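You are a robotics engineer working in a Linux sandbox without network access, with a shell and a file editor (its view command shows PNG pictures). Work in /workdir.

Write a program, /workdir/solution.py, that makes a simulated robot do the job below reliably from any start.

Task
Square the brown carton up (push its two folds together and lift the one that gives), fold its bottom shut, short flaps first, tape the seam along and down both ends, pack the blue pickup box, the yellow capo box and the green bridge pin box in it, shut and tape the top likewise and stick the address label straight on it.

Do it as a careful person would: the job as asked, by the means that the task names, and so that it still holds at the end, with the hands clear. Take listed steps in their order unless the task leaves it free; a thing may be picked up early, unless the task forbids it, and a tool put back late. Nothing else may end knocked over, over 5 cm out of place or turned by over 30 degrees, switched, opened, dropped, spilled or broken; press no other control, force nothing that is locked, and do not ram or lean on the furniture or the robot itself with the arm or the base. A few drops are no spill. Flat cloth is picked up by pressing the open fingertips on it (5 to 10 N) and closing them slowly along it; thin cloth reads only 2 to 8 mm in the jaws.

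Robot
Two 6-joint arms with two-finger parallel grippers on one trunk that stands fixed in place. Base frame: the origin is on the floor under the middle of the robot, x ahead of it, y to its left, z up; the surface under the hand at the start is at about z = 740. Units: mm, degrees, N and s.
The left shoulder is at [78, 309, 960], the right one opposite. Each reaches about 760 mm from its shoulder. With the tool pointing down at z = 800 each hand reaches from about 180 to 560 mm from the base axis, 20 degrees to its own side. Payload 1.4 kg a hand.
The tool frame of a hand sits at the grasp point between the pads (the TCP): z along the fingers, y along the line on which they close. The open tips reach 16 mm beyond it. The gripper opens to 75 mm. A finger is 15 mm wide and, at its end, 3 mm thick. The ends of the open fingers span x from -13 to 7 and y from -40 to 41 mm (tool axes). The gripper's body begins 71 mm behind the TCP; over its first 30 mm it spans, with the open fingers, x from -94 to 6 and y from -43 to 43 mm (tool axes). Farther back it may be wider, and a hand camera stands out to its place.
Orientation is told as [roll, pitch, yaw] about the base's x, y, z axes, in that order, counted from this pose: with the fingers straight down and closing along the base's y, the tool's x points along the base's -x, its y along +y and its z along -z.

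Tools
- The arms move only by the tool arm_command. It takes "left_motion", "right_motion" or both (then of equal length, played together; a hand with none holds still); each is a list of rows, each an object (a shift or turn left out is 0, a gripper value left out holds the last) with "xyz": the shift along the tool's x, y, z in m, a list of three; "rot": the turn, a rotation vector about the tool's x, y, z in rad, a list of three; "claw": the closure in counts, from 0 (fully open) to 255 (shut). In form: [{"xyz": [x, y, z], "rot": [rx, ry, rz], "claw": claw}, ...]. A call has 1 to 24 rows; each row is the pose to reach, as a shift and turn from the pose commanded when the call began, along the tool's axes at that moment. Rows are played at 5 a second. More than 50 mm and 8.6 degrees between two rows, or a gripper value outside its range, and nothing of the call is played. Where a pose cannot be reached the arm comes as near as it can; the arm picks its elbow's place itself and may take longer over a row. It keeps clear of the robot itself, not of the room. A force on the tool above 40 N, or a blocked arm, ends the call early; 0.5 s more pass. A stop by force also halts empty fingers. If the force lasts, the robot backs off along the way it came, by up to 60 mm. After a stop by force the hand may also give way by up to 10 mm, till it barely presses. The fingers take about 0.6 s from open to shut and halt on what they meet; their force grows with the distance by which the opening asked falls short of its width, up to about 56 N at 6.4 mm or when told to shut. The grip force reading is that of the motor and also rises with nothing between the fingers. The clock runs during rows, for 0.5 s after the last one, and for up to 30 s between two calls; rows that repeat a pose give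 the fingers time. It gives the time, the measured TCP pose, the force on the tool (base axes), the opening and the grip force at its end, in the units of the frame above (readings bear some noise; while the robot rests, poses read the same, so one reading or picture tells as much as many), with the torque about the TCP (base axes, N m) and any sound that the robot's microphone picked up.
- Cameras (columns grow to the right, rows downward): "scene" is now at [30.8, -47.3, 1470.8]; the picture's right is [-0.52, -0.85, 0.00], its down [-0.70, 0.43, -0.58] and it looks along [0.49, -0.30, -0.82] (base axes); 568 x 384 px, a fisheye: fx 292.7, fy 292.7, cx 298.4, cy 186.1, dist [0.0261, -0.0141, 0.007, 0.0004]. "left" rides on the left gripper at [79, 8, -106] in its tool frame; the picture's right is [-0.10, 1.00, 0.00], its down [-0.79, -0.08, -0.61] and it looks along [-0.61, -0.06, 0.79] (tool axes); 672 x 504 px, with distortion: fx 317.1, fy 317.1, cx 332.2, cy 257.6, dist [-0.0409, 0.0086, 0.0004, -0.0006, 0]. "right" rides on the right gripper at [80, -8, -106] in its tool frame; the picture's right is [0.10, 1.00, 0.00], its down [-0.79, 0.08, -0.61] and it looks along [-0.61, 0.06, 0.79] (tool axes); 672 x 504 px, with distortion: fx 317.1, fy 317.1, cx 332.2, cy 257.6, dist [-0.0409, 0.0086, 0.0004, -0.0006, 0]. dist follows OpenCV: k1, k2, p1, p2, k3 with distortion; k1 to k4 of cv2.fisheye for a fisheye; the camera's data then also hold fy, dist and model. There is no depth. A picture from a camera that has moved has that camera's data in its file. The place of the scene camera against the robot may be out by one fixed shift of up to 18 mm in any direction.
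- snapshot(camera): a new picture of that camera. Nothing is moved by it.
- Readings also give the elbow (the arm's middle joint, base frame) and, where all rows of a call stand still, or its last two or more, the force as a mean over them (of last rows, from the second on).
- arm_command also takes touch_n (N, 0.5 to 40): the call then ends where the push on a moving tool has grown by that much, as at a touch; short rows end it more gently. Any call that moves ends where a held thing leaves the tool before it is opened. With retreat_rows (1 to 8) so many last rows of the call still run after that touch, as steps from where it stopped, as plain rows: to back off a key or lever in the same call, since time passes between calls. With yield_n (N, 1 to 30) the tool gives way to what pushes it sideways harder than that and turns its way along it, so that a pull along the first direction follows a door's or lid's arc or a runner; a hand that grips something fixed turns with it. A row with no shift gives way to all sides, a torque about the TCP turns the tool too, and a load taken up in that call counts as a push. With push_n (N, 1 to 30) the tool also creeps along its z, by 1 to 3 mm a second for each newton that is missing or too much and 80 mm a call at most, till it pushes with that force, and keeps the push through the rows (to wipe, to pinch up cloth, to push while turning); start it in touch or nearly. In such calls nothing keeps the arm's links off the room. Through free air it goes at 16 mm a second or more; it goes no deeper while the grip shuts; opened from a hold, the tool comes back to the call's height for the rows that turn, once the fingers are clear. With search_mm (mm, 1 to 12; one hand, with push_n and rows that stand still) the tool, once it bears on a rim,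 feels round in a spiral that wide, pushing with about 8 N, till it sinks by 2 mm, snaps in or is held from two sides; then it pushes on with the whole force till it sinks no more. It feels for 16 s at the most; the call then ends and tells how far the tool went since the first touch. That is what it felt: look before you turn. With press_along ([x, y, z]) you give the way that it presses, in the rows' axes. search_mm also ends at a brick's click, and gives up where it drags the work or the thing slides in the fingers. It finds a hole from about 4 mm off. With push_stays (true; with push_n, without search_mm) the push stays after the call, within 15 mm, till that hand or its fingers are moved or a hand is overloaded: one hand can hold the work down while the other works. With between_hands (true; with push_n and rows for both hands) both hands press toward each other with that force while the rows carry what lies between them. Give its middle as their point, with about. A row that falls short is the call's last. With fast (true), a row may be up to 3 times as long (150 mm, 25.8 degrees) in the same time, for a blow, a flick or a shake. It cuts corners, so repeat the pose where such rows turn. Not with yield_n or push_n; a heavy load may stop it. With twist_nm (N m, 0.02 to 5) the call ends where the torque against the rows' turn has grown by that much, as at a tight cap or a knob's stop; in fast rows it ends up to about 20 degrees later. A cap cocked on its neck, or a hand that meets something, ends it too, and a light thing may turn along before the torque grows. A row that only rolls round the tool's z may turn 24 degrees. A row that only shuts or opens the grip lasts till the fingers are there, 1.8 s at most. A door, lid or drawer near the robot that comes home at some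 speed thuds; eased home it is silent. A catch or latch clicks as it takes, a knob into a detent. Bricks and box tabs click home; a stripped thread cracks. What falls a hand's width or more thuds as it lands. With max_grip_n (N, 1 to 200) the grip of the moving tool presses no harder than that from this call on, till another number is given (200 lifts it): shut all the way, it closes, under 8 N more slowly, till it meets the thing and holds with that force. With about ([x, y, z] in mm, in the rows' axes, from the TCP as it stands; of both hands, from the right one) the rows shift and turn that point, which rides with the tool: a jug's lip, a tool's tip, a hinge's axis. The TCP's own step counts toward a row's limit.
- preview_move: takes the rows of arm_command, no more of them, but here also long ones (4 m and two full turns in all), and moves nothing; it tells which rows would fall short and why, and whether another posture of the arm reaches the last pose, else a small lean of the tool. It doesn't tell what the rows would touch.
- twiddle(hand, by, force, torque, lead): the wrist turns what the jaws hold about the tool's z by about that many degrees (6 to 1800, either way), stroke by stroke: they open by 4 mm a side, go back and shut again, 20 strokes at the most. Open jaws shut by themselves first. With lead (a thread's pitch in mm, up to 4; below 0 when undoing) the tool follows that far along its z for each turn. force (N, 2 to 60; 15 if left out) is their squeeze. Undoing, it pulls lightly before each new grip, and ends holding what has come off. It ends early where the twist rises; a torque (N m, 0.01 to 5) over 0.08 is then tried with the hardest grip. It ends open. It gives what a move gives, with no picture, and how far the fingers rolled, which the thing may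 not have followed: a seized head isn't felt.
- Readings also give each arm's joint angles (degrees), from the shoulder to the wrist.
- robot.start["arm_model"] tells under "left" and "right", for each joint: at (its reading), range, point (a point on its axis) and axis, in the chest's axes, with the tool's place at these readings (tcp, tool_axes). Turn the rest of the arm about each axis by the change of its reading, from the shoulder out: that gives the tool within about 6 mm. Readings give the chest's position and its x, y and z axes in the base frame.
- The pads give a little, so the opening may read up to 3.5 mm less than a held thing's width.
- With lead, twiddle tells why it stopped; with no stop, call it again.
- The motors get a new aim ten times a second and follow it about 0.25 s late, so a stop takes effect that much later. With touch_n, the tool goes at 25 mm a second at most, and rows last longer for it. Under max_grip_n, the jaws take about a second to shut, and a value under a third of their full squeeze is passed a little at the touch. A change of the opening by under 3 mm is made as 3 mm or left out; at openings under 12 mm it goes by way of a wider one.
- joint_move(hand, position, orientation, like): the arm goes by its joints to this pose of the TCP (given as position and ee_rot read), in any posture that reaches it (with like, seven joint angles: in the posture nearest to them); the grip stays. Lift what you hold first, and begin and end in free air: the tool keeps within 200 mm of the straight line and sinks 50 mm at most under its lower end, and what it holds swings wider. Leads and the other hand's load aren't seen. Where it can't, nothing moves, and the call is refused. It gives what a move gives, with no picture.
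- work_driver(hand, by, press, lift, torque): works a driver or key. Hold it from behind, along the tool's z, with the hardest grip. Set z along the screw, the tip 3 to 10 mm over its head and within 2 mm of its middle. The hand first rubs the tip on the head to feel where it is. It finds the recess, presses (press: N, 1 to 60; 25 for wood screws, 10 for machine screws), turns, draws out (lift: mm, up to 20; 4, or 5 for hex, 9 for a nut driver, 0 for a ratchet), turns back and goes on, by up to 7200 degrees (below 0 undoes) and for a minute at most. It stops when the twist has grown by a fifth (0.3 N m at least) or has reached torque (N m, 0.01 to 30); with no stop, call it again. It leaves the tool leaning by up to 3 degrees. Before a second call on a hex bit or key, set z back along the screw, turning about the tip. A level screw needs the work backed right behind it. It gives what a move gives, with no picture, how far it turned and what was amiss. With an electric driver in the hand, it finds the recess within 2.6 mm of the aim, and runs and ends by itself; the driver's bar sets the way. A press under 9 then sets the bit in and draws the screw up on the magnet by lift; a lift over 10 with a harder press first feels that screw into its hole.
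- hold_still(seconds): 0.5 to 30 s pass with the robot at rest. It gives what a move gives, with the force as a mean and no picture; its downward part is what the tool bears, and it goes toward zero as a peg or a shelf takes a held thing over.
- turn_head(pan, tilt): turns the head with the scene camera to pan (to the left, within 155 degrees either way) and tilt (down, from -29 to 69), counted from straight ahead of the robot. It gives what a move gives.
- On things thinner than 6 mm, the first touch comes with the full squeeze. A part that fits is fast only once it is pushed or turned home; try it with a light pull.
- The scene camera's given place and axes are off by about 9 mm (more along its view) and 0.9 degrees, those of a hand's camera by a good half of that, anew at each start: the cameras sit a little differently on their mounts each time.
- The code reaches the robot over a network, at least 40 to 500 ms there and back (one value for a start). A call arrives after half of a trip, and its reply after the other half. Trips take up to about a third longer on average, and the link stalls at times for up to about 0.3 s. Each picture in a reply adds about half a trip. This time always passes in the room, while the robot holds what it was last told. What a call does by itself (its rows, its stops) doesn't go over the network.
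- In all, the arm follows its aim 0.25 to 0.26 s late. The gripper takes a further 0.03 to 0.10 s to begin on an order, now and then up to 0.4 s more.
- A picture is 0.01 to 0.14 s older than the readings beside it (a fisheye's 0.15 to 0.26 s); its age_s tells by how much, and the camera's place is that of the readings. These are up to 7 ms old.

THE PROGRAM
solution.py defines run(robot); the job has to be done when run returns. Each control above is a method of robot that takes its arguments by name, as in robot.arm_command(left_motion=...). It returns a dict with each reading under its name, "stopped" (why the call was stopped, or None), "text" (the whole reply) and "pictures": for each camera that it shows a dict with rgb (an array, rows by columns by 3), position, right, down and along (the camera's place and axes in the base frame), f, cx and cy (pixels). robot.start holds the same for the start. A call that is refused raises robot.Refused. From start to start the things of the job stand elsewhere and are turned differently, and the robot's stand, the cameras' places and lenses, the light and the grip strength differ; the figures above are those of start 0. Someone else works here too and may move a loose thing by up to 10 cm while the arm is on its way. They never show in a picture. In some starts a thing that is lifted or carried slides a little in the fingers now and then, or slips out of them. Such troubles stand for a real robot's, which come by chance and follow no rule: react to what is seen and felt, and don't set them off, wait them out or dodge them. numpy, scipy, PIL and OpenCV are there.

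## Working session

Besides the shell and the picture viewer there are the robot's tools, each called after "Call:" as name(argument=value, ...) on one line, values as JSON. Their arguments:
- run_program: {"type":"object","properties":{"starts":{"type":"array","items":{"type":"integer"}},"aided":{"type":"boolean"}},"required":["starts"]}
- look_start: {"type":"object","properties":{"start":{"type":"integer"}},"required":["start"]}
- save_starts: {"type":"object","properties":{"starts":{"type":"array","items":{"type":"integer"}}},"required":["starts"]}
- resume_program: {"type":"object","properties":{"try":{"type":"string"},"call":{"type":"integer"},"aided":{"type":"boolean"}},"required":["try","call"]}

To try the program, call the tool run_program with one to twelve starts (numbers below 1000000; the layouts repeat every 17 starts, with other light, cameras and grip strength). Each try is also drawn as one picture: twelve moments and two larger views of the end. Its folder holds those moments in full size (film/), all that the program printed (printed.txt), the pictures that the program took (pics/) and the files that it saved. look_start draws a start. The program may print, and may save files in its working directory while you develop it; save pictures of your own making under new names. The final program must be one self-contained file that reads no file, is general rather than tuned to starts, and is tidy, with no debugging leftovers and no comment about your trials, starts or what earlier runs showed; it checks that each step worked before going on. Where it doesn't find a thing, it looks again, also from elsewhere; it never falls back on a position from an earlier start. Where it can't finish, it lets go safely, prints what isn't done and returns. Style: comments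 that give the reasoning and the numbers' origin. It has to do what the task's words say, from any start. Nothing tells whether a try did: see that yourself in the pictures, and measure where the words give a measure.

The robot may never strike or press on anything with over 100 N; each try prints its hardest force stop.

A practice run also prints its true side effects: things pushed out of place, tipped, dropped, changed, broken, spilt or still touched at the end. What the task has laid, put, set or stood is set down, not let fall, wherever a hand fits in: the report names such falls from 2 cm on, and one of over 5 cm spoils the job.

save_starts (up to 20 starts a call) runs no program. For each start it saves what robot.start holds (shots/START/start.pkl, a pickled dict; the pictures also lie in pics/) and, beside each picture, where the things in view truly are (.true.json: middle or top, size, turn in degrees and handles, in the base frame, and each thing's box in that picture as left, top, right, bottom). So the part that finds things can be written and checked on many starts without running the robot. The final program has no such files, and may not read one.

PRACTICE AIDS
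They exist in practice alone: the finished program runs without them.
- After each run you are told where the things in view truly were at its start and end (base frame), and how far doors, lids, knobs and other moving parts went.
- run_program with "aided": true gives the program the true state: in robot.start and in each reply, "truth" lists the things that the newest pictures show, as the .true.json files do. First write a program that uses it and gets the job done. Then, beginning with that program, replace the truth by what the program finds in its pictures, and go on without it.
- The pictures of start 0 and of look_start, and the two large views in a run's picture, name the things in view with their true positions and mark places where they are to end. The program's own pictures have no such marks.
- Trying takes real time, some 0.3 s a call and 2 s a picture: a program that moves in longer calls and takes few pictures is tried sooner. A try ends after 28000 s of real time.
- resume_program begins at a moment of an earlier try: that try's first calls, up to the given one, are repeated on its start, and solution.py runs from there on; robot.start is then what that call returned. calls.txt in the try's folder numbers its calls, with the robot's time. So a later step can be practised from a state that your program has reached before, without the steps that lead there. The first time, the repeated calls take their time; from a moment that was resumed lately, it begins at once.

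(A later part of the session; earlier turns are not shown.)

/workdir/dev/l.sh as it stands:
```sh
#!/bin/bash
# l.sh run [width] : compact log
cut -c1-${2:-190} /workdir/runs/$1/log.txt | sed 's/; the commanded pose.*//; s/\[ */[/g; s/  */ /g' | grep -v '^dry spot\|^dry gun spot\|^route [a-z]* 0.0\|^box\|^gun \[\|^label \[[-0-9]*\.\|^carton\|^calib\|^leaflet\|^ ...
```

Call:
run_program(starts=[126,129,113,117,118,120,123,125], aided=true)

```text
start 126: the program ran to its end; ended at 2039 s after 1180 calls; force stops 0; side effects: none; picture: runs/117_start126/film.png
truly, at the start (base frame, mm): brown carton middle [533.0, -175.0, 742.0], turned -90.0 degrees; blue pickup box middle [392.0, 131.0, 758.0], turned -91.0 degrees; brown carton inside top [488.0, -175.0, 818.0], turned -90.0 degrees; yellow capo box middle [533.0, 129.0, 754.0], turned 176.0 degrees; green bridge pin box middle [631.0, 43.0, 753.0], turned 80.0 degrees; address label middle [728.0, 50.0, 815.0], turned -90.0 degrees; brown carton left bottom flap middle [448.0, -140.0, 748.0], turned to 0.0 degrees (shut 90.0, open 0.0); brown carton front bottom flap middle [444.0, -175.0, 742.0], turned to 0.0 degrees (shut 90.0, open 0.0); knurled brass nut middle [406.0, 250.0, 756.0], turned -90.0 degrees; brown carton left wall middle [533.0, -140.0, 748.0], turned to 2.0 degrees (shut 90.0, open 0.0); brown carton back bottom flap middle [444.0, -325.0, 751.0], turned to 0.0 degrees (shut 90.0, open 0.0); chrome dome knob middle [460.0, 240.0, 749.0], turned -90.0 degrees; knurled brass nut middle [406.0, 300.0, 756.0], turned -90.0 degrees; nut rail middle [406.0, 300.0, 747.0], turned -90.0 degrees; brown carton right bottom flap middle [448.0, -360.0, 744.0], turned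 to -0.0 degrees (shut 90.0, open 0.0); brown carton back wall middle [533.0, -325.0, 751.0], turned to 178.0 degrees (shut 90.0, open 0.0)
truly, at the end (base frame, mm): brown carton middle [544.0, -139.0, 792.0], turned -56.0 degrees; address label middle [486.0, -185.0, 846.0], turned -145.0 degrees; brown carton back top flap middle [452.0, -208.0, 843.0], turned to 90.1 degrees (shut 90.0, open 0.0); brown carton back wall middle [420.0, -230.0, 792.0], turned to 92.5 degrees (shut 90.0, open 0.0); brown carton right top flap middle [522.0, -246.0, 838.0], turned to 91.2 degrees (shut 90.0, open 0.0); brown carton left top flap middle [442.0, -122.0, 839.0], turned to 90.7 degrees (shut 90.0, open 0.0); knurled brass nut middle [406.0, 250.0, 756.0], turned -90.0 degrees; brown carton front top flap middle [512.0, -160.0, 843.0], turned to 90.2 degrees (shut 90.0, open 0.0); brown carton right wall middle [545.0, -277.0, 792.0], turned to 87.5 degrees (shut 90.0, open 0.0); brown carton back bottom flap middle [452.0, -208.0, 742.0], turned to 90.0 degrees (shut 90.0, open 0.0); brown carton left wall middle [420.0, -92.0, 792.0], turned to 87.5 degrees (shut 90.0, open 0.0); knurled brass nut middle [406.0, 300.0, 756.0], turned -90.0 degrees; chrome dome knob middle [460.0, 240.0, 749.0], turned -90.0 degrees; nut rail middle [406.0, 300.0, 747.0], turned -90.0 degrees; knurled brass nut middle [406.0, 350.0, 756.0], turned -90.0 degrees; chrome dome knob middle [460.0, 300.0, 749.0], turned -90.0 degrees
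truly, parts that move: brown carton left bottom flap turns from 90 (shut) to 0 (open) degrees: 0 at the start, 0 to 164.8 on the way, 89.7 at the end; brown carton front bottom flap turns from 90 (shut) to 0 (open) degrees: 0 at the start, -3 to 90.4 on the way, 89.9 at the end; brown carton left wall turns from 90 (shut) to 0 (open) degrees: 2 at the start, 2 to 135 on the way, 87.5 at the end; brown carton back bottom flap turns from 90 (shut) to 0 (open) degrees: 0 at the start, -13.9 to 90.3 on the way, 90 at the end; brown carton right bottom flap turns from 90 (shut) to 0 (open) degrees: -0 at the start, -0 to 165.3 on the way, 89.7 at the end; brown carton back wall turns from 90 (shut) to 0 (open) degrees: 178 at the start, 45 to 178 on the way, 92.5 at the end; brown carton left top flap turns from 90 (shut) to 0 (open) degrees: 0 at the start, -2.4 to 163.7 on the way, 90.7 at the end; brown carton front top flap turns from 90 (shut) to 0 (open) degrees: 0 at the start, -16.4 to 90.3 on the way, 90.2 at the end
the green bridge pin box is not where it was; letting go and looking again
stopped in row 7 (right hand): the held thing left the tool; the commanded pose is now the measured one; letting go and looking again
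stopped in row 24 (right hand): the held thing left the tool; the commanded pose is now the measured one; letting go and looking again
END None

start 129: the program ran to its end; ended at 1649 s after 964 calls; force stops 0; side effects: none; picture: runs/117_start129/film.png
truly, at the start (base frame, mm): brown carton middle [533.0, -158.0, 742.0], turned -113.0 degrees; blue pickup box middle [406.0, 75.0, 758.0], turned -62.0 degrees; brown carton inside top [492.0, -140.0, 818.0], turned -113.0 degrees; yellow capo box middle [536.0, 53.0, 754.0], turned 124.0 degrees; green bridge pin box middle [639.0, 43.0, 753.0], turned 71.0 degrees; address label middle [728.0, 29.0, 815.0], turned -95.0 degrees; knurled brass nut middle [406.0, 200.0, 756.0], turned -90.0 degrees; brown carton back bottom flap middle [393.0, -261.0, 751.0], turned to 0.0 degrees (shut 90.0, open 0.0); knurled brass nut middle [406.0, 250.0, 756.0], turned -90.0 degrees; brown carton right bottom flap middle [383.0, -295.0, 744.0], turned to -0.0 degrees (shut 90.0, open 0.0); brown carton front bottom flap middle [451.0, -123.0, 742.0], turned to 0.0 degrees (shut 90.0, open 0.0); chrome dome knob middle [460.0, 190.0, 749.0], turned -90.0 degrees; nut rail middle [406.0, 250.0, 747.0], turned -90.0 degrees; brown carton left bottom flap middle [469.0, -92.0, 748.0], turned to 0.0 degrees (shut 90.0, open 0.0); knurled brass nut middle [406.0, 300.0, 756.0], turned -90.0 degrees; chrome dome knob middle [460.0, 250.0, 749.0], turned -90.0 degrees
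truly, at the end (base frame, mm): brown carton middle [525.0, -132.0, 792.0], turned -54.0 degrees; address label middle [467.0, -182.0, 845.0], turned -144.0 degrees; brown carton back top flap middle [435.0, -205.0, 843.0], turned to 90.0 degrees (shut 90.0, open 0.0); brown carton back wall middle [404.0, -228.0, 792.0], turned to 92.5 degrees (shut 90.0, open 0.0); brown carton right top flap middle [506.0, -241.0, 839.0], turned to 89.8 degrees (shut 90.0, open 0.0); brown carton left top flap middle [422.0, -120.0, 838.0], turned to 91.5 degrees (shut 90.0, open 0.0); knurled brass nut middle [406.0, 200.0, 756.0], turned -90.0 degrees; brown carton front top flap middle [494.0, -155.0, 843.0], turned to 90.1 degrees (shut 90.0, open 0.0); knurled brass nut middle [406.0, 250.0, 756.0], turned -90.0 degrees; brown carton right wall middle [530.0, -271.0, 792.0], turned to 87.5 degrees (shut 90.0, open 0.0); brown carton back bottom flap middle [435.0, -205.0, 742.0], turned to 90.0 degrees (shut 90.0, open 0.0); nut rail middle [406.0, 250.0, 747.0], turned -90.0 degrees; brown carton left wall middle [399.0, -90.0, 792.0], turned to 87.5 degrees (shut 90.0, open 0.0); chrome dome knob middle [460.0, 190.0, 749.0], turned -90.0 degrees; knurled brass nut middle [406.0, 300.0, 756.0], turned -90.0 degrees; chrome dome knob middle [460.0, 250.0, 749.0], turned -90.0 degrees
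truly, parts that move: brown carton back bottom flap turns from 90 (shut) to 0 (open) degrees: 0 at the start, -13.8 to 90.3 on the way, 90 at the end; brown carton right bottom flap turns from 90 (shut) to 0 (open) degrees: -0 at the start, -0 to 164.3 on the way, 89.7 at the end; brown carton front bottom flap turns from 90 (shut) to 0 (open) degrees: 0 at the start, -1.8 to 90.4 on the way, 89.9 at the end; brown carton left bottom flap turns from 90 (shut) to 0 (open) degrees: 0 at the start, 0 to 164.2 on the way, 89.7 at the end; brown carton left wall turns from 90 (shut) to 0 (open) degrees: 2 at the start, 2 to 135 on the way, 87.5 at the end; brown carton back wall turns from 90 (shut) to 0 (open) degrees: 178 at the start, 45 to 178 on the way, 92.5 at the end; brown carton back top flap turns from 90 (shut) to 0 (open) degrees: 0 at the start, -0.1 to 90.3 on the way, 90 at the end; brown carton right wall turns from 90 (shut) to 0 (open) degrees: 2 at the start, 2 to 135 on the way, 87.5 at the end
the blue pickup box is not where it was; letting go and looking again
END None

start 113: the program ran to its end; ended at 2035 s after 899 calls; force stops 0; side effects: none; picture: runs/117_start113/film.png
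truly, at the start (base frame, mm): brown carton middle [386.0, -157.0, 742.0], turned -86.0 degrees; blue pickup box middle [261.0, 81.0, 758.0], turned 111.0 degrees; brown carton inside top [342.0, -160.0, 818.0], turned -86.0 degrees; yellow capo box middle [411.0, 72.0, 754.0], turned 136.0 degrees; green bridge pin box middle [453.0, 190.0, 753.0], turned 128.0 degrees; address label middle [584.0, 97.0, 815.0], turned -85.0 degrees; knurled brass nut middle [256.0, 400.0, 756.0], turned -90.0 degrees; chrome dome knob middle [310.0, 410.0, 749.0], turned -90.0 degrees; knurled brass nut middle [256.0, 350.0, 756.0], turned -90.0 degrees; new potentiometer middle [363.0, 417.0, 758.0], turned -90.0 degrees; brown carton front bottom flap middle [298.0, -163.0, 742.0], turned to 0.0 degrees (shut 90.0, open 0.0); chrome dome knob middle [310.0, 350.0, 749.0], turned -90.0 degrees; brown carton back bottom flap middle [307.0, -313.0, 751.0], turned to 0.0 degrees (shut 90.0, open 0.0); nut rail middle [256.0, 350.0, 747.0], turned -90.0 degrees; brown carton left bottom flap middle [299.0, -128.0, 748.0], turned to 0.0 degrees (shut 90.0, open 0.0); brown carton back wall middle [396.0, -307.0, 751.0], turned to 178.0 degrees (shut 90.0, open 0.0)
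truly, at the end (base frame, mm): brown carton middle [488.0, -179.0, 792.0], turned -58.0 degrees; address label middle [426.0, -222.0, 845.0], turned -148.0 degrees; brown carton back top flap middle [394.0, -246.0, 843.0], turned to 90.2 degrees (shut 90.0, open 0.0); brown carton back wall middle [362.0, -266.0, 792.0], turned to 92.5 degrees (shut 90.0, open 0.0); brown carton right top flap middle [463.0, -286.0, 839.0], turned to 90.4 degrees (shut 90.0, open 0.0); brown carton left top flap middle [387.0, -159.0, 836.0], turned to 94.9 degrees (shut 90.0, open 0.0); brown carton front top flap middle [456.0, -199.0, 843.0], turned to 90.3 degrees (shut 90.0, open 0.0); brown carton right wall middle [485.0, -317.0, 792.0], turned to 87.5 degrees (shut 90.0, open 0.0); brown carton left wall middle [365.0, -128.0, 792.0], turned to 87.5 degrees (shut 90.0, open 0.0); red tape gun middle [424.0, -537.0, 769.0], turned 1.0 degrees; knurled brass nut middle [256.0, 300.0, 756.0], turned -90.0 degrees; chrome dome knob middle [310.0, 290.0, 749.0], turned -90.0 degrees; new potentiometer middle [363.0, 281.0, 758.0], turned -90.0 degrees; cream coil cover middle [422.0, 280.0, 749.0], turned -90.0 degrees; knurled brass nut middle [256.0, 350.0, 756.0], turned -90.0 degrees; chrome dome knob middle [310.0, 350.0, 749.0], turned -90.0 degrees
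truly, parts that move: brown carton front bottom flap turns from 90 (shut) to 0 (open) degrees: 0 at the start, -2 to 90.4 on the way, 89.9 at the end; brown carton back bottom flap turns from 90 (shut) to 0 (open) degrees: 0 at the start, -15.3 to 90.4 on the way, 90 at the end; brown carton left bottom flap turns from 90 (shut) to 0 (open) degrees: 0 at the start, 0 to 166.1 on the way, 89.7 at the end; brown carton back wall turns from 90 (shut) to 0 (open) degrees: 178 at the start, 45 to 178 on the way, 92.5 at the end; brown carton left wall turns from 90 (shut) to 0 (open) degrees: 2 at the start, 2 to 135 on the way, 87.5 at the end; brown carton left top flap turns from 90 (shut) to 0 (open) degrees: 0 at the start, -2 to 165.9 on the way, 94.9 at the end; brown carton front top flap turns from 90 (shut) to 0 (open) degrees: 0 at the start, -14.3 to 90.4 on the way, 90.3 at the end; brown carton back top flap turns from 90 (shut) to 0 (open) degrees: 0 at the start, 0 to 90.4 on the way, 90.2 at the end
END None

start 117: the program ran to its end; ended at 1576 s after 960 calls; force stops 0; side effects: none; picture: runs/117_start117/film.png
truly, at the start (base frame, mm): brown carton middle [468.0, -122.0, 742.0], turned -87.0 degrees; blue pickup box middle [350.0, 36.0, 758.0], turned -111.0 degrees; brown carton inside top [424.0, -124.0, 818.0], turned -87.0 degrees; yellow capo box middle [468.0, 64.0, 754.0], turned 122.0 degrees; green bridge pin box middle [558.0, 87.0, 753.0], turned -106.0 degrees; address label middle [715.0, 46.0, 815.0], turned -61.0 degrees; knurled brass nut middle [356.0, 350.0, 756.0], turned -90.0 degrees; brown carton front bottom flap middle [379.0, -126.0, 742.0], turned to 0.0 degrees (shut 90.0, open 0.0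); brown carton left bottom flap middle [382.0, -91.0, 748.0], turned to 0.0 degrees (shut 90.0, open 0.0); knurled brass nut middle [356.0, 300.0, 756.0], turned -90.0 degrees; chrome dome knob middle [410.0, 360.0, 749.0], turned -90.0 degrees; nut rail middle [356.0, 300.0, 747.0], turned -90.0 degrees; brown carton back bottom flap middle [386.0, -276.0, 751.0], turned to 0.0 degrees (shut 90.0, open 0.0); chrome dome knob middle [410.0, 300.0, 749.0], turned -90.0 degrees; knurled brass nut middle [356.0, 250.0, 756.0], turned -90.0 degrees; new potentiometer middle [463.0, 367.0, 758.0], turned -90.0 degrees
truly, at the end (base frame, mm): brown carton middle [490.0, -172.0, 792.0], turned -58.0 degrees; address label middle [431.0, -215.0, 845.0], turned -147.0 degrees; brown carton back top flap middle [395.0, -238.0, 843.0], turned to 90.1 degrees (shut 90.0, open 0.0); brown carton back wall middle [363.0, -259.0, 792.0], turned to 92.4 degrees (shut 90.0, open 0.0); brown carton right top flap middle [464.0, -278.0, 839.0], turned to 89.9 degrees (shut 90.0, open 0.0); brown carton left top flap middle [388.0, -152.0, 837.0], turned to 92.9 degrees (shut 90.0, open 0.0); brown carton front top flap middle [457.0, -192.0, 843.0], turned to 90.2 degrees (shut 90.0, open 0.0); brown carton right wall middle [486.0, -310.0, 792.0], turned to 87.6 degrees (shut 90.0, open 0.0); brown carton back bottom flap middle [395.0, -238.0, 742.0], turned to 90.0 degrees (shut 90.0, open 0.0); knurled brass nut middle [356.0, 250.0, 756.0], turned -90.0 degrees; brown carton left wall middle [367.0, -120.0, 792.0], turned to 87.6 degrees (shut 90.0, open 0.0); chrome dome knob middle [410.0, 240.0, 749.0], turned -90.0 degrees; knurled brass nut middle [356.0, 300.0, 756.0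], turned -90.0 degrees; nut rail middle [356.0, 300.0, 747.0], turned -90.0 degrees; new potentiometer middle [463.0, 231.0, 758.0], turned -90.0 degrees; chrome dome knob middle [410.0, 300.0, 749.0], turned -90.0 degrees
truly, parts that move: brown carton front bottom flap turns from 90 (shut) to 0 (open) degrees: 0 at the start, -2.7 to 90.4 on the way, 89.9 at the end; brown carton left bottom flap turns from 90 (shut) to 0 (open) degrees: 0 at the start, 0 to 166.2 on the way, 89.7 at the end; brown carton back bottom flap turns from 90 (shut) to 0 (open) degrees: 0 at the start, -13.4 to 90.2 on the way, 90 at the end; brown carton left wall turns from 90 (shut) to 0 (open) degrees: 2 at the start, 2 to 135 on the way, 87.6 at the end; brown carton left top flap turns from 90 (shut) to 0 (open) degrees: 0 at the start, 0 to 166.3 on the way, 92.9 at the end; brown carton front top flap turns from 90 (shut) to 0 (open) degrees: 0 at the start, -14 to 90.4 on the way, 90.2 at the end; brown carton back wall turns from 90 (shut) to 0 (open) degrees: 178 at the start, 45 to 178 on the way, 92.4 at the end; brown carton back top flap turns from 90 (shut) to 0 (open) degrees: 0 at the start, -0.3 to 90.4 on the way, 90.1 at the end
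END None

start 118: the program ran to its end; ended at 1691 s after 968 calls; force stops 0; side effects: none; picture: runs/117_start118/film.png
truly, at the start (base frame, mm): brown carton middle [455.0, -85.0, 742.0], turned -79.0 degrees; blue pickup box middle [288.0, 241.0, 758.0], turned 101.0 degrees; brown carton inside top [411.0, -94.0, 818.0], turned -79.0 degrees; yellow capo box middle [369.0, 109.0, 754.0], turned 133.0 degrees; green bridge pin box middle [414.0, 231.0, 753.0], turned -61.0 degrees; address label middle [660.0, 143.0, 815.0], turned -98.0 degrees; brown carton left bottom flap middle [365.0, -67.0, 748.0], turned to 0.0 degrees (shut 90.0, open 0.0); brown carton front bottom flap middle [368.0, -102.0, 742.0], turned to 0.0 degrees (shut 90.0, open 0.0); knurled brass nut middle [306.0, 350.0, 756.0], turned -90.0 degrees; brown carton left wall middle [448.0, -51.0, 748.0], turned to 2.0 degrees (shut 90.0, open 0.0); chrome dome knob middle [360.0, 340.0, 749.0], turned -90.0 degrees; brown carton back bottom flap middle [396.0, -249.0, 751.0], turned to 0.0 degrees (shut 90.0, open 0.0); new potentiometer middle [413.0, 331.0, 758.0], turned -90.0 degrees; knurled brass nut middle [306.0, 400.0, 756.0], turned -90.0 degrees; nut rail middle [306.0, 400.0, 747.0], turned -90.0 degrees; chrome dome knob middle [360.0, 400.0, 749.0], turned -90.0 degrees
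truly, at the end (base frame, mm): brown carton middle [505.0, -170.0, 792.0], turned -98.0 degrees; address label middle [432.0, -166.0, 845.0], turned 172.0 degrees; brown carton right top flap middle [417.0, -234.0, 839.0], turned to 89.9 degrees (shut 90.0, open 0.0); brown carton right wall middle [413.0, -272.0, 792.0], turned to 88.3 degrees (shut 90.0, open 0.0); brown carton back top flap middle [390.0, -158.0, 843.0], turned to 90.1 degrees (shut 90.0, open 0.0); brown carton front top flap middle [467.0, -165.0, 843.0], turned to 90.2 degrees (shut 90.0, open 0.0); brown carton back wall middle [352.0, -153.0, 792.0], turned to 91.7 degrees (shut 90.0, open 0.0); red tape gun middle [453.0, -419.0, 769.0], turned 8.0 degrees; brown carton left top flap middle [440.0, -88.0, 838.0], turned to 92.1 degrees (shut 90.0, open 0.0); brown carton left wall middle [444.0, -50.0, 792.0], turned to 88.3 degrees (shut 90.0, open 0.0); knurled brass nut middle [306.0, 350.0, 756.0], turned -90.0 degrees; chrome dome knob middle [360.0, 340.0, 749.0], turned -90.0 degrees; bass side tuner middle [332.0, -650.0, 766.0], turned -90.0 degrees; new potentiometer middle [413.0, 331.0, 758.0], turned -90.0 degrees; treble side tuner middle [405.0, -650.0, 766.0], turned -90.0 degrees; knurled brass nut middle [306.0, 400.0, 756.0], turned -90.0 degrees
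truly, parts that move: brown carton left bottom flap turns from 90 (shut) to 0 (open) degrees: 0 at the start, 0 to 165.4 on the way, 89.7 at the end; brown carton front bottom flap turns from 90 (shut) to 0 (open) degrees: 0 at the start, -2.7 to 90.3 on the way, 90 at the end; brown carton left wall turns from 90 (shut) to 0 (open) degrees: 2 at the start, 2 to 135 on the way, 88.3 at the end; brown carton back bottom flap turns from 90 (shut) to 0 (open) degrees: 0 at the start, -15 to 90.3 on the way, 90 at the end; brown carton left top flap turns from 90 (shut) to 0 (open) degrees: 0 at the start, -2.8 to 166.4 on the way, 92.1 at the end; brown carton front top flap turns from 90 (shut) to 0 (open) degrees: 0 at the start, -13.8 to 90.4 on the way, 90.2 at the end; brown carton back wall turns from 90 (shut) to 0 (open) degrees: 178 at the start, 45 to 178 on the way, 91.7 at the end; brown carton right bottom flap turns from 90 (shut) to 0 (open) degrees: -0 at the start, -0 to 162.4 on the way, 89.7 at the end
END None

start 120: the program ran to its end; ended at 603 s after 318 calls; force stops 0; side effects: none; picture: runs/117_start120/film.png
truly, at the start (base frame, mm): blue pickup box middle [223.0, 50.0, 758.0], turned -92.0 degrees; brown carton inside top [325.0, -210.0, 818.0], turned -93.0 degrees; yellow capo box middle [308.0, 50.0, 754.0], turned -89.0 degrees; green bridge pin box middle [411.0, 80.0, 753.0], turned -6.0 degrees; address label middle [528.0, 50.0, 815.0], turned -90.0 degrees; new potentiometer middle [313.0, 367.0, 758.0], turned -90.0 degrees; chrome dome knob middle [260.0, 360.0, 749.0], turned -90.0 degrees; knurled brass nut middle [206.0, 350.0, 756.0], turned -90.0 degrees; brown carton back wall middle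 [361.0, -362.0, 751.0], turned to 178.0 degrees (shut 90.0, open 0.0); bare single coil middle [372.0, 345.0, 749.0], turned -90.0 degrees; brown carton left wall middle [372.0, -177.0, 748.0], turned to 2.0 degrees (shut 90.0, open 0.0); brown carton front bottom flap middle [281.0, -207.0, 742.0], turned to 0.0 degrees (shut 90.0, open 0.0); brown carton back bottom flap middle [272.0, -357.0, 751.0], turned to 0.0 degrees (shut 90.0, open 0.0); new potentiometer middle [313.0, 299.0, 758.0], turned -90.0 degrees; chrome dome knob middle [260.0, 300.0, 749.0], turned -90.0 degrees; brown carton left bottom flap middle [287.0, -172.0, 748.0], turned to 0.0 degrees (shut 90.0, open 0.0)
truly, at the end (base frame, mm): brown carton middle [377.0, -172.0, 742.0], turned -92.0 degrees; blue pickup box middle [223.0, 50.0, 758.0], turned -92.0 degrees; yellow capo box middle [308.0, 50.0, 754.0], turned -89.0 degrees; green bridge pin box middle [411.0, 80.0, 753.0], turned -6.0 degrees; address label middle [528.0, 50.0, 815.0], turned -90.0 degrees; brown carton back bottom flap middle [287.0, -189.0, 895.0], turned to -0.8 degrees (shut 90.0, open 0.0); brown carton right bottom flap middle [287.0, -290.0, 818.0], turned to -0.0 degrees (shut 90.0, open 0.0); brown carton back wall middle [376.0, -192.0, 894.0], turned to 98.1 degrees (shut 90.0, open 0.0); brown carton right wall middle [372.0, -294.0, 818.0], turned to 81.9 degrees (shut 90.0, open 0.0); brown carton back top flap middle [465.0, -196.0, 894.0], turned to 0.0 degrees (shut 90.0, open 0.0); brown carton right top flap middle [456.0, -297.0, 818.0], turned to -0.0 degrees (shut 90.0, open 0.0); brown carton left bottom flap middle [296.0, -67.0, 818.0], turned to 1.2 degrees (shut 90.0, open 0.0); brown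 carton left wall middle [381.0, -70.0, 818.0], turned to 81.9 degrees (shut 90.0, open 0.0); new potentiometer middle [313.0, 231.0, 758.0], turned -90.0 degrees; chrome dome knob middle [260.0, 240.0, 749.0], turned -90.0 degrees; cream coil cover middle [372.0, 230.0, 749.0], turned -90.0 degrees
truly, parts that move: brown carton back wall turns from 90 (shut) to 0 (open) degrees: 178 at the start, 45 to 178 on the way, 98.1 at the end; brown carton left wall turns from 90 (shut) to 0 (open) degrees: 2 at the start, 2 to 135 on the way, 81.9 at the end; brown carton front bottom flap turns from 90 (shut) to 0 (open) degrees: 0 at the start, 0 to 0.4 on the way, 0.3 at the end; brown carton back bottom flap turns from 90 (shut) to 0 (open) degrees: 0 at the start, -0.8 to 0 on the way, -0.8 at the end; brown carton left bottom flap turns from 90 (shut) to 0 (open) degrees: 0 at the start, 0 to 3.4 on the way, 1.2 at the end; brown carton left top flap turns from 90 (shut) to 0 (open) degrees: 0 at the start, 0 to 0 on the way, 0 at the end; brown carton front top flap turns from 90 (shut) to 0 (open) degrees: 0 at the start, 0 to 0.5 on the way, 0.5 at the end; brown carton back top flap turns from 90 (shut) to 0 (open) degrees: 0 at the start, 0 to 0 on the way, 0 at the end
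no way to stand the carton up; letting go and looking again
no way to stand the carton up; letting go and looking again
no way to stand the carton up; letting go and looking again
no way to stand the carton up; letting go and looking again
no way to stand the carton up; letting go and looking again
END turn the carton from 0 to 270 degrees

start 123: the program ran to its end; ended at 2068 s after 1162 calls; force stops 0; side effects: none; picture: runs/117_start123/film.png
truly, at the start (base frame, mm): brown carton middle [376.0, -22.0, 742.0], turned -88.0 degrees; blue pickup box middle [379.0, 268.0, 758.0], turned -40.0 degrees; brown carton inside top [332.0, -23.0, 818.0], turned -88.0 degrees; yellow capo box middle [353.0, 152.0, 754.0], turned -171.0 degrees; green bridge pin box middle [542.0, 133.0, 753.0], turned -126.0 degrees; address label middle [647.0, 232.0, 815.0], turned -104.0 degrees; brown carton front bottom flap middle [288.0, -25.0, 742.0], turned to 0.0 degrees (shut 90.0, open 0.0); brown carton back bottom flap middle [292.0, -174.0, 751.0], turned to 0.0 degrees (shut 90.0, open 0.0); brown carton left bottom flap middle [291.0, 11.0, 748.0], turned to 0.0 degrees (shut 90.0, open 0.0); brown carton back wall middle [381.0, -172.0, 751.0], turned to 178.0 degrees (shut 90.0, open 0.0); brown carton left wall middle [375.0, 13.0, 748.0], turned to 2.0 degrees (shut 90.0, open 0.0); brown carton front top flap middle [465.0, -20.0, 742.0], turned to 0.0 degrees (shut 90.0, open 0.0); brown carton back top flap middle [469.0, -169.0, 751.0], turned to 0.0 degrees (shut 90.0, open 0.0); brown carton left top flap middle [460.0, 15.0, 748.0], turned to 0.0 degrees (shut 90.0, open 0.0); chrome dome knob middle [360.0, 390.0, 749.0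], turned -90.0 degrees; knurled brass nut middle [306.0, 400.0, 756.0], turned -90.0 degrees
truly, at the end (base frame, mm): brown carton middle [504.0, -148.0, 792.0], turned -58.0 degrees; address label middle [444.0, -194.0, 845.0], turned -147.0 degrees; brown carton back top flap middle [409.0, -214.0, 843.0], turned to 90.1 degrees (shut 90.0, open 0.0); brown carton back wall middle [377.0, -234.0, 792.0], turned to 91.6 degrees (shut 90.0, open 0.0); brown carton right top flap middle [479.0, -254.0, 839.0], turned to 89.8 degrees (shut 90.0, open 0.0); brown carton left top flap middle [402.0, -128.0, 839.0], turned to 90.1 degrees (shut 90.0, open 0.0); brown carton front top flap middle [472.0, -169.0, 843.0], turned to 90.1 degrees (shut 90.0, open 0.0); brown carton right wall middle [501.0, -286.0, 792.0], turned to 88.4 degrees (shut 90.0, open 0.0); brown carton back bottom flap middle [409.0, -214.0, 742.0], turned to 90.0 degrees (shut 90.0, open 0.0); bass side tuner middle [331.0, -600.0, 766.0], turned -90.0 degrees; brown carton left wall middle [380.0, -97.0, 792.0], turned to 88.4 degrees (shut 90.0, open 0.0); treble side tuner middle [405.0, -600.0, 766.0], turned -90.0 degrees; bass side tuner middle [331.0, -655.0, 766.0], turned -90.0 degrees; red tape gun middle [566.0, -433.0, 769.0], turned -11.0 degrees; treble side tuner middle [405.0, -655.0, 766.0], turned -90.0 degrees; tuner block middle [368.0, -657.0, 756.0], turned -90.0 degrees
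truly, parts that move: brown carton front bottom flap turns from 90 (shut) to 0 (open) degrees: 0 at the start, -2.6 to 90.4 on the way, 89.9 at the end; brown carton back bottom flap turns from 90 (shut) to 0 (open) degrees: 0 at the start, -14.1 to 90.3 on the way, 90 at the end; brown carton left bottom flap turns from 90 (shut) to 0 (open) degrees: 0 at the start, 0 to 167.1 on the way, 89.7 at the end; brown carton back wall turns from 90 (shut) to 0 (open) degrees: 178 at the start, 45 to 178 on the way, 91.6 at the end; brown carton left wall turns from 90 (shut) to 0 (open) degrees: 2 at the start, 2 to 135 on the way, 88.4 at the end; brown carton front top flap turns from 90 (shut) to 0 (open) degrees: 0 at the start, -9.7 to 90.3 on the way, 90.1 at the end; brown carton back top flap turns from 90 (shut) to 0 (open) degrees: 0 at the start, -0.9 to 90.3 on the way, 90.1 at the end; brown carton left top flap turns from 90 (shut) to 0 (open) degrees: 0 at the start, 0 to 166.3 on the way, 90.1 at the end
the roller does not find the carton; letting go and looking again
END None

start 125: the program ran to its end; ended at 1021 s after 570 calls; force stops 0; side effects: none; picture: runs/117_start125/film.png
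truly, at the start (base frame, mm): blue pickup box middle [381.0, 182.0, 758.0], turned 156.0 degrees; brown carton inside top [457.0, -102.0, 818.0], turned -91.0 degrees; yellow capo box middle [551.0, 184.0, 754.0], turned -86.0 degrees; green bridge pin box middle [416.0, 75.0, 753.0], turned -168.0 degrees; address label middle [628.0, 100.0, 815.0], turned -90.0 degrees; knurled brass nut middle [306.0, 400.0, 756.0], turned -90.0 degrees; chrome dome knob middle [360.0, 410.0, 749.0], turned -90.0 degrees; new potentiometer middle [413.0, 417.0, 758.0], turned -90.0 degrees; knurled brass nut middle [306.0, 350.0, 756.0], turned -90.0 degrees; chrome dome knob middle [360.0, 350.0, 749.0], turned -90.0 degrees; nut rail middle [306.0, 350.0, 747.0], turned -90.0 degrees; brown carton front bottom flap middle [412.0, -101.0, 742.0], turned to 0.0 degrees (shut 90.0, open 0.0); brown carton left bottom flap middle [417.0, -66.0, 748.0], turned to 0.0 degrees (shut 90.0, open 0.0); new potentiometer middle [413.0, 349.0, 758.0], turned -90.0 degrees; bare single coil middle [472.0, 395.0, 749.0], turned -90.0 degrees; brown carton back bottom flap middle [410.0, -251.0, 751.0], turned to 0.0 degrees (shut 90.0, open 0.0)
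truly, at the end (base frame, mm): brown carton middle [546.0, -196.0, 792.0], turned -80.0 degrees; blue pickup box middle [265.0, 245.0, 758.0], turned 153.0 degrees; yellow capo box middle [551.0, 184.0, 754.0], turned -86.0 degrees; green bridge pin box middle [416.0, 75.0, 753.0], turned -168.0 degrees; address label middle [628.0, 100.0, 815.0], turned -90.0 degrees; brown carton back top flap middle [397.0, -229.0, 882.0], turned to 1.1 degrees (shut 90.0, open 0.0); brown carton right top flap middle [491.0, -323.0, 878.0], turned to -0.0 degrees (shut 90.0, open 0.0); brown carton back wall middle [396.0, -230.0, 793.0], turned to 92.6 degrees (shut 90.0, open 0.0); brown carton right wall middle [491.0, -323.0, 793.0], turned to 87.4 degrees (shut 90.0, open 0.0); brown carton left top flap middle [451.0, -103.0, 878.0], turned to 0.0 degrees (shut 90.0, open 0.0); brown carton front top flap middle [548.0, -195.0, 881.0], turned to -2.7 degrees (shut 90.0, open 0.0); brown carton back bottom flap middle [434.0, -223.0, 742.0], turned to 89.9 degrees (shut 90.0, open 0.0); brown carton right bottom flap middle [483.0, -285.0, 746.0], turned to 89.9 degrees (shut 90.0, open 0.0); red tape gun middle [427.0, -543.0, 769.0], turned 19.0 degrees; chrome dome knob middle [360.0, 290.0, 749.0], turned -90.0 degrees; new potentiometer middle [413.0, 281.0, 758.0], turned -90.0 degrees
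truly, parts that move: brown carton front bottom flap turns from 90 (shut) to 0 (open) degrees: 0 at the start, -3.1 to 90.3 on the way, 90.2 at the end; brown carton left bottom flap turns from 90 (shut) to 0 (open) degrees: 0 at the start, 0 to 164.6 on the way, 89.9 at the end; brown carton back bottom flap turns from 90 (shut) to 0 (open) degrees: 0 at the start, -14 to 90.3 on the way, 89.9 at the end; brown carton left wall turns from 90 (shut) to 0 (open) degrees: 2 at the start, 2 to 135 on the way, 87.4 at the end; brown carton left top flap turns from 90 (shut) to 0 (open) degrees: 0 at the start, 0 to 0 on the way, 0 at the end; brown carton front top flap turns from 90 (shut) to 0 (open) degrees: 0 at the start, -13.7 to 5.2 on the way, -2.7 at the end; brown carton back wall turns from 90 (shut) to 0 (open) degrees: 178 at the start, 45 to 178 on the way, 92.6 at the end; brown carton right bottom flap turns from 90 (shut) to 0 (open) degrees: -0 at the start, -0 to 165.4 on the way, 89.9 at the end
the blue pickup box is not where it was; letting go and looking again
no way to move the blue pickup box; letting go and looking again
no way to move the blue pickup box; letting go and looking again
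no way to move the blue pickup box; letting go and looking again
no way to move the blue pickup box; letting go and looking again
END pack the blue pickup box
```

```bash
cd /workdir; dev/l.sh 117_start120 190 | cut -c1-190; grep -n choose runs/117_start120/log.txt | cut -c1-220; echo; dev/l.sh 117_start125 190 | tail -30; grep -n -E "choose|grasps|^survey" runs/117_start125/log.txt | tail -22 | cut -c1-220; grep survey runs/117_start12[05]/log.txt
```

```text
survey dz 2.9 front 128.0 border 165.0 leaflet [614 -252 878] gun [493 -592 769] label [519 58 814] ['blue pickup box', 'yellow capo box', 'green bridge pin box']
gauge [-9.2 6.9 0.7] 0.11 res [0.8 0.5 1.7]
 48 watch [353 -280 748] y-93 r0 sq3 | err [-3 0 2] [0 0 0] sq1 
== 48 move the gun for the bottom #1 (140 s)
 51 gun gun err [3 -2 0]
seize gun 21.7 60.1
 66 watch [354 -280 748] y-93 r0 sq3 | err [-3 0 2] [0 0 0] sq1 
== 66 square the carton up #1 (163 s)
 73 close [356 -281 747] y-93 r0 sq2 | err [-1 -1 0] [0 0 0] sq0 
 landed [0.9 1.8 -1.5] [0.8 -0.4 -1.1] 12.5
 (2, 9, 2) ahead -1.1 [-2 3 0] [-2 2 0] 12.2
 (11, 11, 1) ahead -2.3 [-2 2 0] [0 0 -4] 11.8
 (22, 14, 4) ahead -2.6 [-2 1 1] [4 -2 1] 11.8
 (36, 10, 2) ahead 0.2 [-1 2 0] [5 2 2] 12.2
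 (88, 3, 2) ahead 1.5 [-5 3 -10] [1 4 -2] 12.5
 (133, 5, 3) ahead -16.5 [-4 6 -15] [-2 -10 5] 12.5
 (92, 0, 10) ahead 3.8 [2 -1 -3] [-5 3 -1] 12.5
 99 watch [351 -305 818] y-95 r0 sq87 BB-8 LB-3 | err [1 -1 -1] [0 0 0] sq1 TRUE BB0
== 99 turn the carton from 0 to 270 degrees #1 (213 s)
choose slide the carton 0.11 [26, 15, 1, 0] station 8/9 room 27 q[31 65 52 46 69 39] gap -3 to 8 [487 57 810] by [-36 33 -62 0]
 104 close [349 -303 821] y-95 r0 sq87 BB-7 | err [-1 1 3] [0 0 0] sq1 TRUE BB0
 116 watch [406 -187 817] y-99 r0 sq80 BB-6 | err [0 -1 -1] [0 0 0] sq0 TRUE BB0
== 116 turn the carton from 0 to 270 degrees #2 (241 s)
 121 close [407 -186 820] y-98 r0 sq81 | err [2 1 2] [0 0 1] sq1 
 133 watch [408 -184 815] y-91 r0 sq76 RT-3 BB-6 | err [1 0 -1] [0 0 0] sq0 TRUE BB0
== 133 turn the carton from 0 to 270 degrees #3 (264 s)
133 TROUBLE no way to stand the carton up
 147 watch [408 -184 815] y-91 r0 sq76 RT-3 BB-6 | err [2 1 -1] [0 0 0] sq0 TRUE BB0
== 147 place the carton to turn the carton from 0 to 270 degrees #1 (284 s)
 152 close [407 -185 816] y-91 r0 sq76 RT-3 BB-6 | err [0 0 0] [0 0 1] sq1 TRUE BB0
 165 watch [368 -175 815] y-86 r0 sq74 RB-3 BB-7 | err [1 1 -1] [0 0 0] sq-0 TRUE BB0
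== 165 turn the carton from 0 to 270 degrees #4 (308 s)
165 TROUBLE no way to stand the carton up
 178 watch [368 -175 815] y-86 r0 sq74 BB-5 | err [0 0 -1] [0 0 0] sq0 TRUE BB0
== 178 place the carton to turn the carton from 0 to 270 degrees #2 (329 s)
 183 close [366 -175 818] y-85 r0 sq75 BB-6 | err [-1 1 2] [0 0 1] sq0 TRUE BB0
 194 watch [396 -218 815] y-96 r0 sq73 BB-7 LB-3 | err [0 0 0] [0 0 0] sq1 TRUE BB0
== 194 square the carton up #2 (353 s)
choose push the left fold 0.29 [0, 43] station 2/4 room 55 q[42 47 112 -27 87 54] gap -2 to 8 [487 58 810] by [-82 33 -82 14]
 199 close [395 -218 815] y-96 r0 sq73 BB-6 | err [-1 0 0] [0 0 0] sq1 TRUE BB0
 landed [-5.9 3.3 -5.9] [-1.3 0.8 -2.1] 0.0
 (88, 3, 2) ahead 19.6 [-4 -11 4] [0 8 -7] 0.0
 (133, 5, 3) ahead -33.7 [-3 13 -21] [0 -21 3] 0.0
 (92, 0, 10) ahead -8.0 [5 9 -11] [4 1 5] 0.0
 222 watch [397 -303 818] y-93 r0 sq91 RT3 BB-7 | err [1 0 -1] [0 0 0] sq-0 TRUE BB-1
== 222 turn the carton from 0 to 270 degrees #5 (394 s)
222 TROUBLE no way to stand the carton up
 235 watch [397 -303 818] y-93 r0 sq91 BB-5 | err [2 0 0] [0 0 0] sq0 
== 235 place the carton to turn the carton from 0 to 270 degrees #3 (416 s)
 240 close [397 -303 820] y-92 r0 sq92 BB-6 | err [2 0 1] [0 0 1] sq1 
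 254 watch [374 -221 818] y-84 r0 sq88 BB-7 | err [1 0 -1] [0 0 0] sq0 TRUE BB-1
== 254 turn the carton from 0 to 270 degrees #6 (442 s)
254 TROUBLE no way to stand the carton up
 267 watch [374 -221 817] y-84 r0 sq88 BB-6 | err [2 0 -1] [0 0 0] sq0 TRUE BB-1
== 267 place the carton to turn the carton from 0 to 270 degrees #4 (467 s)
 272 close [372 -220 820] y-83 r0 sq89 BB-7 BT-3 | err [-1 0 2] [0 0 1] sq1 TRUE BB-1
 286 watch [395 -159 817] y-96 r0 sq84 BB-8 | err [0 -1 -1] [0 0 0] sq0 TRUE BB-1
== 286 turn the carton from 0 to 270 degrees #7 (496 s)
286 TROUBLE no way to stand the carton up
 299 watch [396 -158 816] y-96 r0 sq84 BB-7 | err [1 0 -2] [0 0 0] sq0 TRUE BB-1
== 299 place the carton to turn the carton from 0 to 270 degrees #5 (514 s)
 304 close [395 -158 818] y-96 r0 sq84 RB3 BB-6 | err [0 0 0] [0 0 0] sq0 TRUE BB-1
 318 watch [368 -175 817] y-92 r0 sq82 RB3 BB-8 | err [1 0 -1] [0 0 0] sq0 TRUE BB-1
END turn the carton from 0 to 270 degrees 318 535 clock 601.8
label [-238 142 -2] yaw 2.0900177071646624 0 [76.0, 114.0, 0.0]
30:choose move the gun 1.0 [np.False_, -205, 0, -24, 0] 
48:choose push the left fold 0.92 [0, 43] 
49:choose push the right fold 0.74 [0, 28] 
78:choose stand the carton up 1.0 [22, -20] 
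79:choose slide the carton 0.11 [26, 15, 1, 0] station 8/9 room 27 q[31 65 52 46 69 39] gap -3 to 8 [487 57 810] by [-36 33 -62 0]
80:choose slide the carton 1.0 [40, 0, 1, 0] 
100:choose stand the carton up 1.0 [22, -20] 
101:choose slide the carton 1.0 [40, 15, 1, 45] 
102:choose slide the carton 1.0 [50, 0, 1, 0] 
122:choose stand the carton up -1.89 [22, -40] station 0/10 room 18 q[69 32 137 -70 87 -69] gap -4 to 1 [20 0 790] by [-80 -48 -62 0] deck -3
143:choose slide the carton 1.0 [26, 15, 1, 0] 
144:choose slide the carton 1.0 [50, 0, 1, 0] 
164:choose stand the carton up -7.57 [30, 0] station 0/10 room 32 q[82 36 123 -56 112 -64] gap -16 to 1 [20 0 790] by [-36 -48 -62 0] deck -16
186:choose slide the carton 1.0 [40, 0, 1, 45] 
187:choose slide the carton 1.0 [50, 0, 1, 0] 
207:choose push the left fold 0.29 [0, 43] station 2/4 room 55 q[42 47 112 -27 87 54] gap -2 to 8 [487 58 810] by [-82 33 -82 14]
208:choose push the right fold 0.86 [0, 38] 
209:choose push the left fold 0.69 [-25, 43] 
210:choose push the right fold 0.86 [-25, 38] 
234:choose stand the carton up -2.67 [30, -20] station 0/10 room 42 q[78 44 105 -46 101 -67] gap 1 to 1 [20 0 790] by [-80 -48 -62 0] deck -1
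256:choose slide the carton 1.0 [40, 0, 1, 0] 
257:choose slide the carton 0.97 [32, 0, 1, 0] 
277:choose stand the carton up -4.99 [30, 0] station 0/10 room 39 q[83 40 113 -49 115 -64] gap -12 to 1 [20 0 790] by [-36 -48 -62 0] deck -10
299:choose slide the carton -0.21 [40, 30, 1, 45] station 8/9 room 68 q[33 41 103 0 70 20] gap -5 to 8 [486 58 811] by [-48 20 -27 0]
300:choose slide the carton 1.0 [40, 0, 1, 0] 
320:choose stand the carton up -1.9 [22, -40] station 0/10 room 13 q[64 25 150 -75 77 -70] gap 0 to 1 [20 0 790] by [-80 -48 -62 0] deck 1
342:choose slide the carton 1.0 [32, 30, 1, 0] 
343:choose slide the carton 0.88 [40, 0, 1, 0] 

 477 watch [402 -223 794] y-94 r90 sq88 FB90 FT-4 RB90 BB90 LB90 | err [2 0 1] [0 0 0] sq0 
== 477 pack the blue pickup box #5 (803 s)
grasps []
choose reach behind the blue pickup box -1.15 [0, 10, 40, 0, 20, 90] station 2/3 room 11 q[26 3 164 -5 89 -96] gap -11 to 11 [538 435 765] by [7 -13 -10 0]
choose move the blue pickup box NONE
477 TROUBLE no way to move the blue pickup box
 490 watch [402 -222 794] y-94 r90 sq88 FB90 FT-3 RB90 BB90 LB90 | err [1 0 2] [0 0 0] sq0 
== 490 place the carton to pack the blue pickup box #2 (821 s)
 495 close [400 -225 797] y-94 r90 sq88 FB90 RB90 BB90 LB90 | err [0 -2 4] [0 0 0] sq0 
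 507 watch [386 -224 794] y-81 r90 sq87 FB90 FT-4 RB90 BB90 LB90 | err [3 0 1] [0 0 0] sq0 
== 507 pack the blue pickup box #6 (844 s)
grasps []
choose reach behind the blue pickup box -1.23 [0, 10, 40, 0, 20, 90] station 2/3 room 11 q[26 3 164 -6 89 -95] gap -11 to 11 [538 435 765] by [7 -13 -10 0]
choose move the blue pickup box NONE
507 TROUBLE no way to move the blue pickup box
 521 watch [385 -223 794] y-81 r90 sq87 FB90 FT-4 RB90 BB90 LB90 | err [2 0 1] [0 0 0] sq-0 
== 521 place the carton to pack the blue pickup box #3 (863 s)
 526 close [383 -224 797] y-81 r90 sq88 FB90 FT-3 RB90 BB90 LB90 | err [-1 -1 4] [0 0 0] sq0 
 538 watch [442 -216 793] y-97 r90 sq87 FB90 FT-4 RB90 BB90 LB90 | err [2 -1 1] [0 0 0] sq0 
== 538 pack the blue pickup box #7 (884 s)
grasps []
choose reach behind the blue pickup box -1.18 [0, 10, 40, 0, 20, 90] station 2/3 room 11 q[26 3 164 -6 89 -95] gap -11 to 11 [538 435 765] by [7 -13 -10 0]
choose move the blue pickup box NONE
538 TROUBLE no way to move the blue pickup box
 551 watch [441 -215 794] y-97 r90 sq88 FB90 FT-4 RB90 BB90 LB90 | err [1 0 1] [0 0 0] sq0 
== 551 place the carton to pack the blue pickup box #4 (906 s)
 556 close [439 -217 794] y-96 r90 sq87 FB90 FT-4 RB90 BB90 LB90 | err [0 -1 1] [0 0 0] sq-1 
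 570 watch [467 -214 794] y-80 r90 sq87 FB90 FT-3 RB90 BB90 BT3 LB90 | err [1 1 1] [0 0 0] sq-0 
END pack the blue pickup box 570 934 clock 1019.9
label [-278 21 -210] yaw -10.004386745199994 0 [76.0, 114.0, 0.0]
373:grasps []
374:choose reach behind the blue pickup box 0.33 [0, 10, 40, 0, 20, 90] 
390:grasps []
391:choose reach behind the blue pickup box -1.18 [0, 10, 40, 0, 20, 90] station 2/3 room 11 q[26 3 164 -6 89 -95] gap -11 to 11 [538 435 765] by [7 -13 -10 0]
392:choose move the blue pickup box NONE
407:choose slide the carton 0.85 [40, 0, 1, 0] 
408:choose slide the carton 0.86 [40, 0, 1, 0] 
426:grasps []
427:choose reach behind the blue pickup box -1.15 [0, 10, 40, 0, 20, 90] station 2/3 room 11 q[26 3 164 -5 89 -96] gap -11 to 11 [538 435 765] by [7 -13 -10 0]
428:choose move the blue pickup box NONE
443:choose slide the carton 1.0 [40, 0, 1, 0] 
444:choose slide the carton 0.98 [32, 0, 1, 0] 
459:grasps []
460:choose reach behind the blue pickup box -1.23 [0, 10, 40, 0, 20, 90] station 2/3 room 11 q[26 3 164 -6 89 -95] gap -11 to 11 [538 435 765] by [7 -13 -10 0]
461:choose move the blue pickup box NONE
477:choose slide the carton 0.85 [40, 0, 1, 0] 
478:choose slide the carton 0.86 [40, 0, 1, 0] 
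493:grasps []
494:choose reach behind the blue pickup box -1.18 [0, 10, 40, 0, 20, 90] station 2/3 room 11 q[26 3 164 -6 89 -95] gap -11 to 11 [538 435 765] by [7 -13 -10 0]
495:choose move the blue pickup box NONE
510:choose slide the carton 1.0 [40, 0, 1, 0] 
511:choose slide the carton 1.0 [32, -15, 1, 0] 
runs/117_start120/log.txt:survey dz 2.9 front 128.0 border 165.0 leaflet [614 -252 878] gun [493 -592 769] label [519 58 814] ['blue pickup box', 'yellow capo box', 'green bridge pin box']
runs/117_start125/log.txt:survey dz -2.6 front 238.0 border 205.0 leaflet [722 -214 872] gun [591 -553 772] label [624 97 815] ['blue pickup box', 'yellow capo box', 'green bridge pin box']
```

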